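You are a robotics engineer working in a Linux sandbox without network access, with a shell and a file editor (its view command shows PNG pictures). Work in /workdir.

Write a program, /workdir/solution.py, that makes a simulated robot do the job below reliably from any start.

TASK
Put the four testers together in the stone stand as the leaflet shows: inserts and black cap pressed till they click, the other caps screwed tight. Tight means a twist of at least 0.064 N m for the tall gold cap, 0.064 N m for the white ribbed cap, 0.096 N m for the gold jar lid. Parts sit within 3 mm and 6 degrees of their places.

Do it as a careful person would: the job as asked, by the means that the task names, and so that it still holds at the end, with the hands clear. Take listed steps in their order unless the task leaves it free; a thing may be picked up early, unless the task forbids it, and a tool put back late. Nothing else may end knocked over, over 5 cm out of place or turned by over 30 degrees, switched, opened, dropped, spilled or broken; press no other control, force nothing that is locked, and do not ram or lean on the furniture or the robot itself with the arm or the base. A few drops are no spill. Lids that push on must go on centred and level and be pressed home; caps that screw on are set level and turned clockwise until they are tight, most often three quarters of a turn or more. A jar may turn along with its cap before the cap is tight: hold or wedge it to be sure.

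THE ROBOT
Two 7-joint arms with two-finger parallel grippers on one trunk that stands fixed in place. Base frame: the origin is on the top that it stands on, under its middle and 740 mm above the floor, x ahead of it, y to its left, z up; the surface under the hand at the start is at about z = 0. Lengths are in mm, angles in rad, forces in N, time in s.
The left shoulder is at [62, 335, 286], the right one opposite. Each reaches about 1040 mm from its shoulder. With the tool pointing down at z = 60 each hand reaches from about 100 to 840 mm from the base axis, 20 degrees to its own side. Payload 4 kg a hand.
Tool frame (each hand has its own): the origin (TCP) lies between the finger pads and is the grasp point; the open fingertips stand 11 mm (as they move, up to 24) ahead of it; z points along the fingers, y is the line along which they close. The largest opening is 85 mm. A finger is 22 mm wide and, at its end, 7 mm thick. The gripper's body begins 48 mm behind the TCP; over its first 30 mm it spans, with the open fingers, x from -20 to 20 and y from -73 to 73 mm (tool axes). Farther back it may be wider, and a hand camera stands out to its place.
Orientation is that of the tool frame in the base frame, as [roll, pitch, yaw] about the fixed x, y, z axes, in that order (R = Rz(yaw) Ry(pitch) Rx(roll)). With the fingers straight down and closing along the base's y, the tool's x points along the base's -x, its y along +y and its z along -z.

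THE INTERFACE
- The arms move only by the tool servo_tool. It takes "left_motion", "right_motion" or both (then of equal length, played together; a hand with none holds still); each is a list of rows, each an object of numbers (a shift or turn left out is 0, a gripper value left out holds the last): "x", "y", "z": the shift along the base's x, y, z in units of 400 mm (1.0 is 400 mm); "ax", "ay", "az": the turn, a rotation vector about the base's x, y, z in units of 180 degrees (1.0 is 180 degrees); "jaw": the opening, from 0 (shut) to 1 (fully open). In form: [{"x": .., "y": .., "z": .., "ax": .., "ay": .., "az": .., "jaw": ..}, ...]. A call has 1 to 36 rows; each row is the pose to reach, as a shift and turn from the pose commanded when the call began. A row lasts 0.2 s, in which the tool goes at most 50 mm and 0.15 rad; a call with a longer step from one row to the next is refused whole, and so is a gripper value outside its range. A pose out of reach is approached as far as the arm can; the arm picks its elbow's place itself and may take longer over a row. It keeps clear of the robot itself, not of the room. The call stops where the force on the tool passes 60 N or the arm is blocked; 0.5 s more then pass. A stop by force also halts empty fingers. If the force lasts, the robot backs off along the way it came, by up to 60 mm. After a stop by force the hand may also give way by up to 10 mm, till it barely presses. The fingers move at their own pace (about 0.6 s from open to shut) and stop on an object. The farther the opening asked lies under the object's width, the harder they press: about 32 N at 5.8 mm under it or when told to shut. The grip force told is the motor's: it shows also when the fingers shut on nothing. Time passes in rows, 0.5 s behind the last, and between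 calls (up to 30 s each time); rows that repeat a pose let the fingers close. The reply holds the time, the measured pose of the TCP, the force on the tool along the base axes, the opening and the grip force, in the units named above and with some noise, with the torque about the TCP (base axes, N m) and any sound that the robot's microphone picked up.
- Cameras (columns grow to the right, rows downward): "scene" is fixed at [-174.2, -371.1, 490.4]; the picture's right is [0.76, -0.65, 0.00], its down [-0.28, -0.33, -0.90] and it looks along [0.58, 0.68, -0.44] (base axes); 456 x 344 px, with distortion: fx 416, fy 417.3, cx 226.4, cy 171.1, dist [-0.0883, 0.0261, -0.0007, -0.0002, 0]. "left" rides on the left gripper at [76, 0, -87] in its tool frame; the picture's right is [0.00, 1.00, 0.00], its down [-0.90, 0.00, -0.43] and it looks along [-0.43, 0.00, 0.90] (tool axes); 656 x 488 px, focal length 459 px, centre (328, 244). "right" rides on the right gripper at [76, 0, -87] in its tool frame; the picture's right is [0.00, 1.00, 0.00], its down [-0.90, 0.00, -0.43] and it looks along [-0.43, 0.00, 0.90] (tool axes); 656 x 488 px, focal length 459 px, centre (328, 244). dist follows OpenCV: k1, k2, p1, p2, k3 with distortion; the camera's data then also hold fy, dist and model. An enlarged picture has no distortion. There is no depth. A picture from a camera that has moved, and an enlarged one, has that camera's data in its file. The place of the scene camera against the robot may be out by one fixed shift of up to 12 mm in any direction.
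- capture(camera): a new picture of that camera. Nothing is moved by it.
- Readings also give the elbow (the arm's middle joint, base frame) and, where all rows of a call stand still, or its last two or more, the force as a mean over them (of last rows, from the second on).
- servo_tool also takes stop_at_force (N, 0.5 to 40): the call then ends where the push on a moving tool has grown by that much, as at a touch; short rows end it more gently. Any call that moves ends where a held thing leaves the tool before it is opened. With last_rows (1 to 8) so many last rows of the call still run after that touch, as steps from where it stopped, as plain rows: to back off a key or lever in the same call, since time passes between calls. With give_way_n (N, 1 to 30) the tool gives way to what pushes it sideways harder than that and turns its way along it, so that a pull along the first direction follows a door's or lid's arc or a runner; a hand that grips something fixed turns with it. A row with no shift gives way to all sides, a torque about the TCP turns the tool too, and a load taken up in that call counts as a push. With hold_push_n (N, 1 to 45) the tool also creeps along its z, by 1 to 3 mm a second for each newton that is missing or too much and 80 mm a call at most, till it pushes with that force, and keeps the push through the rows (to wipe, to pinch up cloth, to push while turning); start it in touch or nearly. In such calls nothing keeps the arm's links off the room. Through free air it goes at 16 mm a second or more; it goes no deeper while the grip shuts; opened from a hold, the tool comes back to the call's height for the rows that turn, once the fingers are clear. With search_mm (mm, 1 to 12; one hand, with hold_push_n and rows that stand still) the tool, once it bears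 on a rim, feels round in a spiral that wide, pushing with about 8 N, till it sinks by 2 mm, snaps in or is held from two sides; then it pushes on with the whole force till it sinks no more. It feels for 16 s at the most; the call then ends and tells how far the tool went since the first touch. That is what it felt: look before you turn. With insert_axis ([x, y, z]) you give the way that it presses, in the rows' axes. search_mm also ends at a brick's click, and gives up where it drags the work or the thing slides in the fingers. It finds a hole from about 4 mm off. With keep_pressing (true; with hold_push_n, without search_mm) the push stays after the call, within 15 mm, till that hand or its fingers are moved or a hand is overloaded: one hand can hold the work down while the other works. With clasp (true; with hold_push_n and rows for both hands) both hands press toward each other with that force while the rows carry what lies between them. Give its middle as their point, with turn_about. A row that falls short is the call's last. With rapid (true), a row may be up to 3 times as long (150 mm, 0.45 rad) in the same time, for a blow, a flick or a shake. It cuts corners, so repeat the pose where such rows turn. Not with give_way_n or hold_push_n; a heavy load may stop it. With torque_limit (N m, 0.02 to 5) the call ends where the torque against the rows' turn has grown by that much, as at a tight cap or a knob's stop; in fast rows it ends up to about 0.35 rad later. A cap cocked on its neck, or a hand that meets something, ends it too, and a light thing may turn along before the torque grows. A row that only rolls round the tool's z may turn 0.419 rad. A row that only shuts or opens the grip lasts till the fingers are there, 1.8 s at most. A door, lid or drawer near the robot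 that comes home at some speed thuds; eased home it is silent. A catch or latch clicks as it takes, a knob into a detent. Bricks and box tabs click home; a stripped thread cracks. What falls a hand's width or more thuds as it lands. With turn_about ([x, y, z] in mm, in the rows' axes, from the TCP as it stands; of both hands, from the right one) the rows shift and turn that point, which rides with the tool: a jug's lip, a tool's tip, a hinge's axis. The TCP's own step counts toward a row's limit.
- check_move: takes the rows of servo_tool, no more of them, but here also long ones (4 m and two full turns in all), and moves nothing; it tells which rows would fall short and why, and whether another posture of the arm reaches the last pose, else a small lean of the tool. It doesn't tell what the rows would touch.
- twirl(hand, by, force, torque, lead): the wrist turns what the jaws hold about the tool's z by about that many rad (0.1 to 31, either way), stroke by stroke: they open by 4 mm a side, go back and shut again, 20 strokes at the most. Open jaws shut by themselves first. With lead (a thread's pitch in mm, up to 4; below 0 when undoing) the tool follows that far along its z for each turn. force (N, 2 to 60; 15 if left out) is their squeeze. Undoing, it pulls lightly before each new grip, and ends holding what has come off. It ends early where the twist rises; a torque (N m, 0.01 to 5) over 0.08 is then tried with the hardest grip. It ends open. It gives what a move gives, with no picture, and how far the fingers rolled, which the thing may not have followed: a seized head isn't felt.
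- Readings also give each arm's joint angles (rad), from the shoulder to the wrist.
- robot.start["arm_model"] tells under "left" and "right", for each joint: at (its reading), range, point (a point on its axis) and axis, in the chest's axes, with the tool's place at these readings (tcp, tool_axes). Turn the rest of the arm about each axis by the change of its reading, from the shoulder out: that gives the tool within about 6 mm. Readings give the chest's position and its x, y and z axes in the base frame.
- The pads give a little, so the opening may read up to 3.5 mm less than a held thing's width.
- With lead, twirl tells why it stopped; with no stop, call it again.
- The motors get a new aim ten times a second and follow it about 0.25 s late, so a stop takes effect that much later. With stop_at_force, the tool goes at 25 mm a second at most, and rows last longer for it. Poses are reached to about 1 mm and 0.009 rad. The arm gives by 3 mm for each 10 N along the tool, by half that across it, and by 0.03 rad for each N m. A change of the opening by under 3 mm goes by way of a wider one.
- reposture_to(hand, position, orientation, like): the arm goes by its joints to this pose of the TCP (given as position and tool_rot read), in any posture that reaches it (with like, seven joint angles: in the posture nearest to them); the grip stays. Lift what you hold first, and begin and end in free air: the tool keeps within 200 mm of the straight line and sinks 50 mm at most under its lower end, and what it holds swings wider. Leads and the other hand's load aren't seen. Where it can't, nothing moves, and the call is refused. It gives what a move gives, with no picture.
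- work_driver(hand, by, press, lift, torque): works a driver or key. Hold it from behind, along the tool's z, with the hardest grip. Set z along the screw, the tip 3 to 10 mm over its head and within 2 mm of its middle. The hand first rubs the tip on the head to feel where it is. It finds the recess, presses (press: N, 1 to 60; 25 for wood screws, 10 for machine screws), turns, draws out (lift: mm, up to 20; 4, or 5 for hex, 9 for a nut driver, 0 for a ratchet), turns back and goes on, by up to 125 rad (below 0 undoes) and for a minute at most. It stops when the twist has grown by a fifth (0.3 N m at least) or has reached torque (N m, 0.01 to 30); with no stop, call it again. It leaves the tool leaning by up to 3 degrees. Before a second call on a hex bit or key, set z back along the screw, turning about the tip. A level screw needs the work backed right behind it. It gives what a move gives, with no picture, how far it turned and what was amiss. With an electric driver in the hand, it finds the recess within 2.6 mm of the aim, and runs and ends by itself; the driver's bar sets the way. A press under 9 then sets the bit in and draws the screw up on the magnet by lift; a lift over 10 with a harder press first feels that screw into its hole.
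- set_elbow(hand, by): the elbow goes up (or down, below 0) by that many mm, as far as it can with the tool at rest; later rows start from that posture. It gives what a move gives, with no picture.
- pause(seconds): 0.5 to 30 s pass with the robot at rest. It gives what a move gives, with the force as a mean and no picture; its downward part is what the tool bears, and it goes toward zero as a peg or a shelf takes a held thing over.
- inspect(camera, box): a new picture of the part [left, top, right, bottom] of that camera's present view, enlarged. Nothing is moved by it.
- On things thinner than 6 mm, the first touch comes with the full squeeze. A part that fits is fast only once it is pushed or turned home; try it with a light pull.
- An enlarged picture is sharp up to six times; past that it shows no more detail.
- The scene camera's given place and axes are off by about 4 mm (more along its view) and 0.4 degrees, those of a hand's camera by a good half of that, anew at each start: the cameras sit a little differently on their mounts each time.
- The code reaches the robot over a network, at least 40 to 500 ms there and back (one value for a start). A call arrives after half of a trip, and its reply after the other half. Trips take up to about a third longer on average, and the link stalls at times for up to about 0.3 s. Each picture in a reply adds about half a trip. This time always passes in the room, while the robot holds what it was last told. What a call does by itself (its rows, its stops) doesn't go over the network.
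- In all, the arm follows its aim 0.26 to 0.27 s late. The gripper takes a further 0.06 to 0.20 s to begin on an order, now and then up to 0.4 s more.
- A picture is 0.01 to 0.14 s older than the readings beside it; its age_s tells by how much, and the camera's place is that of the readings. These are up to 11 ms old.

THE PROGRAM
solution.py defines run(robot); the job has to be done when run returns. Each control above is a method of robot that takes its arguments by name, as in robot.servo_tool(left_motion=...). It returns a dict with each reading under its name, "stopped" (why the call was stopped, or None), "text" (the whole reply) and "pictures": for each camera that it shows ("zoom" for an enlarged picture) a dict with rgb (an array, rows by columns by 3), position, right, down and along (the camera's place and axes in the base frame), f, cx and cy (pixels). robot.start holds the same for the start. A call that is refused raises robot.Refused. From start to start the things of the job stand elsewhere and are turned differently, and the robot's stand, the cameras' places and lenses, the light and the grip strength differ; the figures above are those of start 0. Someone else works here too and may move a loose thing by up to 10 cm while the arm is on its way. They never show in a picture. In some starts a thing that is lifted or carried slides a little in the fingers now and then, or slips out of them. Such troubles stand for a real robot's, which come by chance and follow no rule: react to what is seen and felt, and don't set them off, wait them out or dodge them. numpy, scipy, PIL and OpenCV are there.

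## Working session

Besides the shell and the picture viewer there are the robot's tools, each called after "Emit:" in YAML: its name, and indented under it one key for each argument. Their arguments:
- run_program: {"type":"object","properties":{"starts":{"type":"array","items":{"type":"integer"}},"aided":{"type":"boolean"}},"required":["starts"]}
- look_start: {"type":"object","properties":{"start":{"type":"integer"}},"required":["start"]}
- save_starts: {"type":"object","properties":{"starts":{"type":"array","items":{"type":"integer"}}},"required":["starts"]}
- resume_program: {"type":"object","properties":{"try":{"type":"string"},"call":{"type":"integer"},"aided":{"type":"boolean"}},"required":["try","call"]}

Start 0 reads:
t: 0.0
left_position: [432.0, 466.5, 284.2]
left_tool_rot: [-3.141, 0.0, -3.141]
left_wrist_force: [0.5, -0.9, -0.9]
left_wrist_torque: [0.0, 0.02, -0.04]
left_grip_width: 85.2
left_finger_force: 0.2
left_joint angles: [0.386, 0.321, 0.995, 1.686, -0.279, 1.286, -2.477]
left_elbow: [190.3, 285.1, 683.7]
right_position: [374.3, 36.6, 306.1]
right_tool_rot: [3.141, 0.0, -3.141]
right_wrist_force: [-0.5, -0.1, 0.4]
right_wrist_torque: [0.01, 0.0, 0.01]
right_grip_width: 85.1
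right_finger_force: 0.1
right_joint angles: [0.853, 0.424, -0.01, 1.318, 0.003, 1.4, 2.279]
right_elbow: [181.8, -205.2, 668.2]
chest position: [-0.1, 0.0, 285.9]
chest axes: [[1.0, 0.0, 0.0], [0.0, 1.0, 0.0], [0.0, 0.0, 1.0]]
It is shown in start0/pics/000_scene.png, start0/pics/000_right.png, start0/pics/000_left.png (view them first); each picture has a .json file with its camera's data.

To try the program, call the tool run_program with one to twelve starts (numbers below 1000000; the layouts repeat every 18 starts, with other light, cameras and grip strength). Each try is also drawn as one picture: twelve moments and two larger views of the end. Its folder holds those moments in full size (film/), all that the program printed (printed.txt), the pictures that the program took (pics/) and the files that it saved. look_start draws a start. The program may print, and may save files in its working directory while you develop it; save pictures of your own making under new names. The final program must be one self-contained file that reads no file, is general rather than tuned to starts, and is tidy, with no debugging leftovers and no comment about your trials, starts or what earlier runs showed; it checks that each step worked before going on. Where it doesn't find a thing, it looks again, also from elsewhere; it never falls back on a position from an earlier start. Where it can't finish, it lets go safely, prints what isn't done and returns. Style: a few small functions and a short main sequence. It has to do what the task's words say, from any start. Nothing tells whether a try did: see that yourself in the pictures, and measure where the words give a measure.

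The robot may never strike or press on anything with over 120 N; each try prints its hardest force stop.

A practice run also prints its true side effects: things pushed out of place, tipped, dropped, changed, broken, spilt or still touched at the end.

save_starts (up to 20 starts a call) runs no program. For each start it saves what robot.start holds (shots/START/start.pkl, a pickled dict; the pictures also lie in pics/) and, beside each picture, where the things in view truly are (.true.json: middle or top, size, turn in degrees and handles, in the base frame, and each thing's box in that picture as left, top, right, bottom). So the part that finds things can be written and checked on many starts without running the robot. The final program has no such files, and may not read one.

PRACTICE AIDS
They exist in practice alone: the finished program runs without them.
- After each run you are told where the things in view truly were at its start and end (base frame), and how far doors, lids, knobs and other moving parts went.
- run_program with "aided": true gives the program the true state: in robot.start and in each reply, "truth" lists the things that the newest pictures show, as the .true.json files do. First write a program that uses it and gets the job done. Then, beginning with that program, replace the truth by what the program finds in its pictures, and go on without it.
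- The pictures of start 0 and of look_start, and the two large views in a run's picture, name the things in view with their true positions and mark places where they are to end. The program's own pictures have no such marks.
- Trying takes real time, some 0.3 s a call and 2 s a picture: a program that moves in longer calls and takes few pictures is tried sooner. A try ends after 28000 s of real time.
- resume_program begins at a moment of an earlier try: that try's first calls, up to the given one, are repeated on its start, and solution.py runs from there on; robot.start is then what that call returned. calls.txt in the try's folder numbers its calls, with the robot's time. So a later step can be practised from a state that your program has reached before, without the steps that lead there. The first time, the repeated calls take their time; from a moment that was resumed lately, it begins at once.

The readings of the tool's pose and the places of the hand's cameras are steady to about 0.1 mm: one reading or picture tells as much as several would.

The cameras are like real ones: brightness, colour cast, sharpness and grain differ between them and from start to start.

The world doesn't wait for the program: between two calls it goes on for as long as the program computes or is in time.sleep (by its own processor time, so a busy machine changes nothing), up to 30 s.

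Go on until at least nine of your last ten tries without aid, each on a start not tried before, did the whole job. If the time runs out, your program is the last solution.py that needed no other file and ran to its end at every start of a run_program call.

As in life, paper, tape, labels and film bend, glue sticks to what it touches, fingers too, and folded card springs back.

```bash
cd /workdir; ls -laR . | head -100; for f in start0/pics/*.json; do echo $f; cat $f; echo; done; nproc; free -g; python3 -c "import cv2, scipy, numpy; print(cv2.__version__, scipy.__version__, numpy.__version__)"
```

```text
.:
total 16
drwxr-xr-x  4 agent agent 4096 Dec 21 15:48 .
drwxr-xr-x 22 root  root  4096 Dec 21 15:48 ..
drwxr-xr-x  2 agent agent 4096 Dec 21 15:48 pics
drwxr-xr-x  3 agent agent 4096 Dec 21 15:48 start0

./pics:
total 8
drwxr-xr-x 2 agent agent 4096 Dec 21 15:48 .
drwxr-xr-x 4 agent agent 4096 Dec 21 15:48 ..

./start0:
total 12
drwxr-xr-x 3 agent agent 4096 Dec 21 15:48 .
drwxr-xr-x 4 agent agent 4096 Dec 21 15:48 ..
drwxr-xr-x 2 agent agent 4096 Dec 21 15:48 pics

./start0/pics:
total 984
drwxr-xr-x 2 agent agent   4096 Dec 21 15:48 .
drwxr-xr-x 3 agent agent   4096 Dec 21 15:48 ..
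-rw-r--r-- 1 agent agent    189 Jan  1  1970 000_left.json
-rw-r--r-- 1 agent agent 375542 Jan  1  1970 000_left.png
-rw-r--r-- 1 agent agent    191 Jan  1  1970 000_right.json
-rw-r--r-- 1 agent agent 358236 Jan  1  1970 000_right.png
-rw-r--r-- 1 agent agent    276 Jan  1  1970 000_scene.json
-rw-r--r-- 1 agent agent 248692 Jan  1  1970 000_scene.png
start0/pics/000_left.json
{"position": [355.9, 467.0, 370.6], "right": [0.0001, 1.0, 0.001], "down": [0.903, -0.0004, 0.4297], "along": [0.4297, 0.0009, -0.903], "f": 458.9, "cx": 328.0, "cy": 244.0, "age_s": 0.084}
start0/pics/000_right.json
{"position": [299.0, 37.6, 392.8], "right": [-0.0005, 1.0, 0.0006], "down": [0.9033, 0.0001, 0.4291], "along": [0.4291, 0.0008, -0.9033], "f": 458.9, "cx": 328.0, "cy": 244.0, "age_s": 0.092}
start0/pics/000_scene.json
{"position": [-174.2, -371.1, 490.4], "right": [0.7608, -0.649, 0.0], "down": [-0.2847, -0.3338, -0.8986], "along": [0.5832, 0.6837, -0.4387], "f": 416.0, "cx": 226.4, "cy": 171.1, "fy": 417.3, "dist": [-0.0883, 0.0261, -0.0007, -0.0002, 0], "model": "radial", "age_s": 0.084}
2
               total        used        free      shared  buff/cache   available
Mem:               3           0           3           0           0           3
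Swap:              0           0           0
4.12.0 1.16.1 2.3.5
```

View /workdir/start0/pics/000_scene.png

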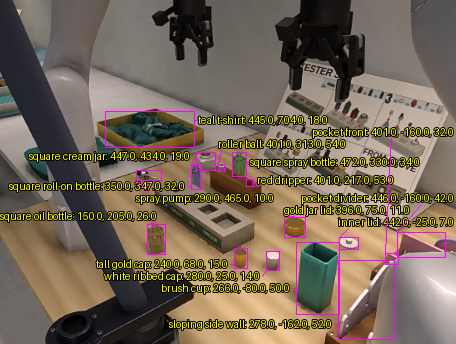

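View /workdir/start0/pics/000_right.png

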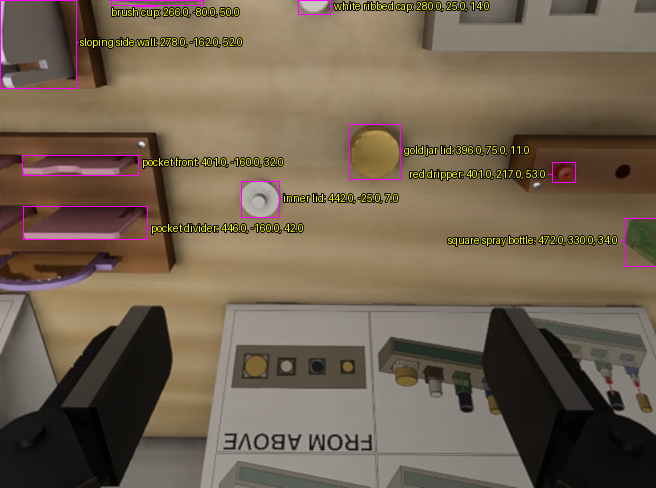

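View /workdir/start0/pics/000_left.png

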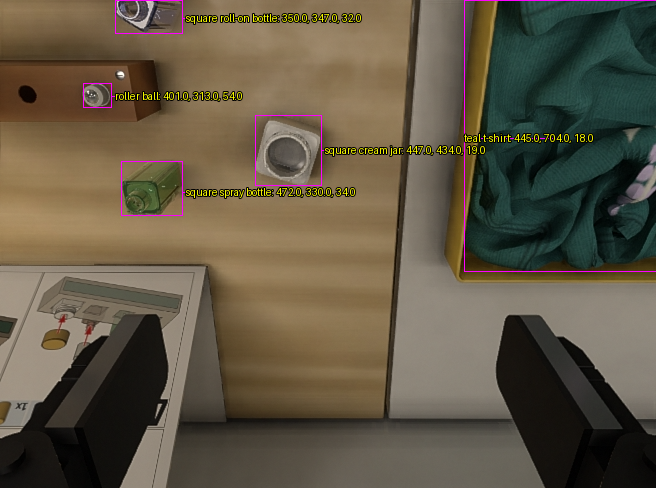

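Emit:
save_starts:
  starts: [0,1,2,3,4,5,6,7,8,9,10,11,12,13,14,15,16,17]

```text
shots/0: start.pkl, pics/000_scene.true.json, pics/000_right.true.json, pics/000_left.true.json
shots/1: start.pkl, pics/000_scene.true.json, pics/000_right.true.json, pics/000_left.true.json
shots/2: start.pkl, pics/000_scene.true.json, pics/000_right.true.json, pics/000_left.true.json
shots/3: start.pkl, pics/000_scene.true.json, pics/000_right.true.json, pics/000_left.true.json
shots/4: start.pkl, pics/000_scene.true.json, pics/000_right.true.json, pics/000_left.true.json
shots/5: start.pkl, pics/000_scene.true.json, pics/000_right.true.json, pics/000_left.true.json
shots/6: start.pkl, pics/000_scene.true.json, pics/000_right.true.json, pics/000_left.true.json
shots/7: start.pkl, pics/000_scene.true.json, pics/000_right.true.json, pics/000_left.true.json
shots/8: start.pkl, pics/000_scene.true.json, pics/000_right.true.json, pics/000_left.true.json
shots/9: start.pkl, pics/000_scene.true.json, pics/000_right.true.json, pics/000_left.true.json
shots/10: start.pkl, pics/000_scene.true.json, pics/000_right.true.json, pics/000_left.true.json
shots/11: start.pkl, pics/000_scene.true.json, pics/000_right.true.json, pics/000_left.true.json
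shots/12: start.pkl, pics/000_scene.true.json, pics/000_right.true.json, pics/000_left.true.json
shots/13: start.pkl, pics/000_scene.true.json, pics/000_right.true.json, pics/000_left.true.json
shots/14: start.pkl, pics/000_scene.true.json, pics/000_right.true.json, pics/000_left.true.json
shots/15: start.pkl, pics/000_scene.true.json, pics/000_right.true.json, pics/000_left.true.json
shots/16: start.pkl, pics/000_scene.true.json, pics/000_right.true.json, pics/000_left.true.json
shots/17: start.pkl, pics/000_scene.true.json, pics/000_right.true.json, pics/000_left.true.json
```

Emit:
look_start:
  start: 1

```text
t: 0.0
left_position: [450.8, 602.3, 251.7]
left_tool_rot: [3.14, 0.0, 3.141]
left_wrist_force: [-0.3, -0.1, 0.4]
left_wrist_torque: [-0.02, 0.0, -0.03]
left_grip_width: 85.1
left_finger_force: 0.0
left_joint angles: [-0.333, 0.456, 0.426, 1.482, -0.192, 1.246, -2.36]
left_elbow: [236.4, 397.1, 663.1]
right_position: [376.1, 10.6, 331.4]
right_tool_rot: [3.141, 0.0, 3.142]
right_wrist_force: [0.8, 0.0, -0.3]
right_wrist_torque: [-0.02, -0.02, 0.0]
right_grip_width: 85.2
right_finger_force: 0.1
right_joint angles: [0.831, 0.37, 0.017, 1.318, -0.007, 1.452, 2.327]
right_elbow: [168.1, -219.9, 674.8]
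chest position: [-0.1, -0.1, 285.9]
chest axes: [[1.0, 0.0, 0.0], [0.0, 1.0, 0.0], [0.0, 0.0, 1.0]]
pictures: runs/002_start1/pics/000_scene.png, runs/002_start1/pics/000_right.png, runs/002_start1/pics/000_left.png
```

```bash
cd /workdir; cat shots/0/pics/000_scene.true.json; echo; ls shots/0/pics; python3 -c "
import pickle
d=pickle.load(open('shots/0/start.pkl','rb'))
for k,v in d.items():
    if k!='pictures': print(k, v)
for k,v in d['pictures'].items(): print(k, {a:b for a,b in v.items() if a!='rgb'})
"
```

```text
{"time_s": 0.0, "things": [{"name": "square roll-on bottle", "centre": [350.0, 347.0, 32.0], "size": [22.0, 22.0, 63.0], "yaw": 149.0, "tilt": 0, "foot_top_z": [0.0, 63.0], "box": [191, 164, 201, 189]}, {"name": "square spray bottle", "centre": [472.0, 330.0, 34.0], "size": [26.0, 26.0, 67.0], "yaw": -90.0, "tilt": 0, "foot_top_z": [0.0, 67.0], "box": [232, 152, 246, 176]}, {"name": "square oil bottle", "centre": [150.0, 205.0, 26.0], "size": [30.0, 30.0, 51.0], "yaw": 65.0, "tilt": 0, "foot_top_z": [0.0, 51.0], "box": [147, 224, 165, 254]}, {"name": "square cream jar", "centre": [447.0, 434.0, 19.0], "size": [42.0, 42.0, 37.0], "yaw": 72.0, "tilt": 0, "foot_top_z": [0.0, 37.0], "box": [196, 152, 215, 170]}, {"name": "roller ball", "centre": [401.0, 313.0, 54.0], "size": [15.0, 15.0, 21.0], "yaw": -90.0, "tilt": 0, "foot_top_z": [43.0, 64.0], "box": [218, 164, 225, 171]}, {"name": "tall gold cap", "centre": [240.0, 68.0, 15.0], "size": [21.0, 21.0, 29.0], "yaw": 91.0, "tilt": 0, "foot_top_z": [0.0, 29.0], "box": [234, 248, 247, 268]}, {"name": "spray pump", "centre": [290.0, 465.0, 10.0], "size": [20.0, 20.0, 71.0], "yaw": -160.0, "tilt": 90, "foot_top_z": [0.0, 20.0], "box": [136, 170, 161, 180]}, {"name": "red dripper", "centre": [401.0, 217.0, 53.0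], "size": [15.0, 15.0, 20.0], "yaw": -90.0, "tilt": 0, "foot_top_z": [43.0, 63.0], "box": [246, 179, 253, 186]}, {"name": "white ribbed cap", "centre": [280.0, 25.0, 14.0], "size": [23.0, 23.0, 27.0], "yaw": 61.0, "tilt": 0, "foot_top_z": [0.0, 27.0], "box": [266, 251, 279, 270]}, {"name": "inner lid", "centre": [442.0, -25.0, 7.0], "size": [34.0, 34.0, 14.0], "yaw": 132.0, "tilt": 0, "foot_top_z": [0.0, 14.0], "box": [339, 237, 358, 249]}, {"name": "gold jar lid", "centre": [396.0, 75.0, 11.0], "size": [42.0, 42.0, 21.0], "yaw": 23.0, "tilt": 0, "foot_top_z": [0.0, 21.0], "box": [284, 217, 305, 237]}, {"name": "brush cup", "centre": [266.0, -80.0, 50.0], "size": [48.0, 38.0, 100.0], "yaw": -85.0, "tilt": 0, "foot_top_z": [0.0, 100.0], "box": [296, 242, 339, 314]}, {"name": "pocket divider", "centre": [446.0, -160.0, 42.0], "size": [72.0, 5.0, 72.0], "yaw": 90.0, "tilt": 0, "foot_top_z": [6.0, 78.0], "box": [397, 232, 445, 257]}, {"name": "pocket front", "centre": [401.0, -160.0, 32.0], "size": [72.0, 5.0, 52.0], "yaw": 90.0, "tilt": 0, "foot_top_z": [6.0, 58.0], "box": [385, 253, 398, 264]}, {"name": "sloping side wall", "centre": [278.0, -162.0, 52.0], "size": [5.0, 116.0, 92.0], "yaw": -90.0, "tilt": 0, "foot_top_z": [6.0, 98.0], "box": [338, 260, 394, 339]}, {"name": "teal t-shirt", "centre": [445.0, 704.0, 18.0], "corners": [[329.0, 831.0, 7.0], [328.0, 580.0, 12.0], [533.0, 585.0, 11.0], [525.0, 834.0, 17.0]], "top_z": 49.0, "box": [105, 111, 194, 147]}]}
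000_left.json
000_left.png
000_left.true.json
000_right.json
000_right.png
000_right.true.json
000_scene.json
000_scene.png
000_scene.true.json
stopped None
text t: 0.0
left_position: [432.0, 466.5, 284.2]
left_tool_rot: [-3.141, 0.0, -3.141]
left_wrist_force: [0.5, -0.9, -0.9]
left_wrist_torque: [0.0, 0.02, -0.04]
left_grip_width: 85.2
left_finger_force: 0.2
left_joint angles: [0.386, 0.321, 0.995, 1.686, -0.279, 1.286, -2.477]
left_elbow: [190.3, 285.1, 683.7]
right_position: [374.3, 36.6, 306.1]
right_tool_rot: [3.141, 0.0, -3.141]
right_wrist_force: [-0.5, -0.1, 0.4]
right_wrist_torque: [0.01, 0.0, 0.01]
right_grip_width: 85.1
right_finger_force: 0.1
right_joint angles: [0.853, 0.424, -0.01, 1.318, 0.003, 1.4, 2.279]
right_elbow: [181.8, -205.2, 668.2]
chest position: [-0.1, 0.0, 285.9]
chest axes: [[1.0, 0.0, 0.0], [0.0, 1.0, 0.0], [0.0, 0.0, 1.0]]
t 0.0
left_position [432.0, 466.5, 284.2]
left_tool_rot [-3.141, 0.0, -3.141]
left_wrist_force [0.5, -0.9, -0.9]
left_wrist_torque [0.0, 0.02, -0.04]
left_grip_width 85.2
left_finger_force 0.2
left_joint angles [0.386, 0.321, 0.995, 1.686, -0.279, 1.286, -2.477]
left_elbow [190.3, 285.1, 683.7]
right_position [374.3, 36.6, 306.1]
right_tool_rot [3.141, 0.0, -3.141]
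right_wrist_force [-0.5, -0.1, 0.4]
right_wrist_torque [0.01, 0.0, 0.01]
right_grip_width 85.1
right_finger_force 0.1
right_joint angles [0.853, 0.424, -0.01, 1.318, 0.003, 1.4, 2.279]
right_elbow [181.8, -205.2, 668.2]
chest position [-0.1, 0.0, 285.9]
chest axes [[1.0, 0.0, 0.0], [0.0, 1.0, 0.0], [0.0, 0.0, 1.0]]
arm_model {'left': {'at': [0.38572, 0.32062, 0.99431, 1.68616, -0.2789, 1.28683, -2.47697], 'range': [[-3.05433, 3.05433], [-2.19911, 2.19911], [-3.05433, 3.05433], [0.03491, 2.53073], [-3.05433, 3.05433], [-2.04204, 2.04204], [-3.05433, 3.05433]], 'point': [[60.0, 330.0, -128.3], [62.0, 335.0, 0.0], [125.8, 315.9, 199.7], [190.7, 285.9, 397.7], [351.6, 404.1, 337.7], [431.8, 466.7, 308.0], [432.0, 466.6, 140.6]], 'axis': [[0.0, 0.0, -1.0], [0.3762, 0.9265, 0.0], [0.292, -0.1186, 0.9491], [-0.5321, 0.8044, 0.2642], [0.7559, 0.5919, -0.2798], [-0.6166, 0.7873, -0.0001], [0.0004, 0.0002, -1.0]], 'slides': [False, False, False, False, False, False, False], 'tcp': [432.0, 466.6, -1.5], 'tool_axes': [[-1.0, 0.0002, -0.0004], [0.0002, 1.0, 0.0002], [0.0004, 0.0002, -1.0]]}, 'right': {'at': [0.85312, 0.42446, -0.00977, 1.31737, 0.00401, 1.39958, 2.27888], 'range': [[-3.05433, 3.05433], [-2.19911, 2.19911], [-3.05433, 3.05433], [0.03491, 2.53073], [-3.05433, 3.05433], [-2.04204, 2.04204], [-3.05433, 3.05433]], 'point': [[60.0, -330.0, -128.3], [64.0, -333.5, 0.0], [125.8, -272.4, 191.7], [178.0, -203.0, 383.5], [306.7, -42.9, 348.0], [374.5, 36.5, 330.0], [374.4, 36.7, 162.5]], 'axis': [[0.0, 0.0, 1.0], [-0.7533, 0.6577, 0.0], [-0.2709, -0.3103, -0.9112], [-0.7591, 0.6509, 0.004], [-0.6409, -0.7485, 0.1703], [-0.7596, 0.6504, 0.0], [-0.0001, -0.0001, 1.0]], 'slides': [False, False, False, False, False, False, False], 'tcp': [374.4, 36.7, 20.5], 'tool_axes': [[-1.0, 0.0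, -0.0001], [0.0, 1.0, 0.0001], [0.0001, 0.0001, -1.0]]}}
scene {'position': array([-174.2, -371.1,  490.4]), 'right': array([ 0.7608, -0.649 ,  0.    ]), 'down': array([-0.2847, -0.3338, -0.8986]), 'along': array([ 0.5832,  0.6837, -0.4387]), 'f': 416.0, 'cx': 226.4, 'cy': 171.1, 'fy': 417.3, 'dist': array([-0.0883,  0.0261, -0.0007, -0.0002,  0.    ]), 'model': 'radial', 'age_s': 0.084}
right {'position': array([299. ,  37.6, 392.8]), 'right': array([-5.e-04,  1.e+00,  6.e-04]), 'down': array([9.033e-01, 1.000e-04, 4.291e-01]), 'along': array([ 4.291e-01,  8.000e-04, -9.033e-01]), 'f': 458.9, 'cx': 328.0, 'cy': 244.0, 'age_s': 0.092}
left {'position': array([355.9, 467. , 370.6]), 'right': array([1.e-04, 1.e+00, 1.e-03]), 'down': array([ 9.030e-01, -4.000e-04,  4.297e-01]), 'along': array([ 4.297e-01,  9.000e-04, -9.030e-01]), 'f': 458.9, 'cx': 328.0, 'cy': 244.0, 'age_s': 0.084}
```

```bash
cd /workdir; mkdir -p tmp; python3 -c "
from PIL import Image
for part in range(2):
    W=Image.new('RGB',(456*3,344*3))
    for i in range(9):
        W.paste(Image.open(f'shots/{i+part*9}/pics/000_scene.png'),(456*(i%3),344*(i//3)))
    W.save(f'tmp/scenes{part}.png')
"
```

```text
(no output)
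```

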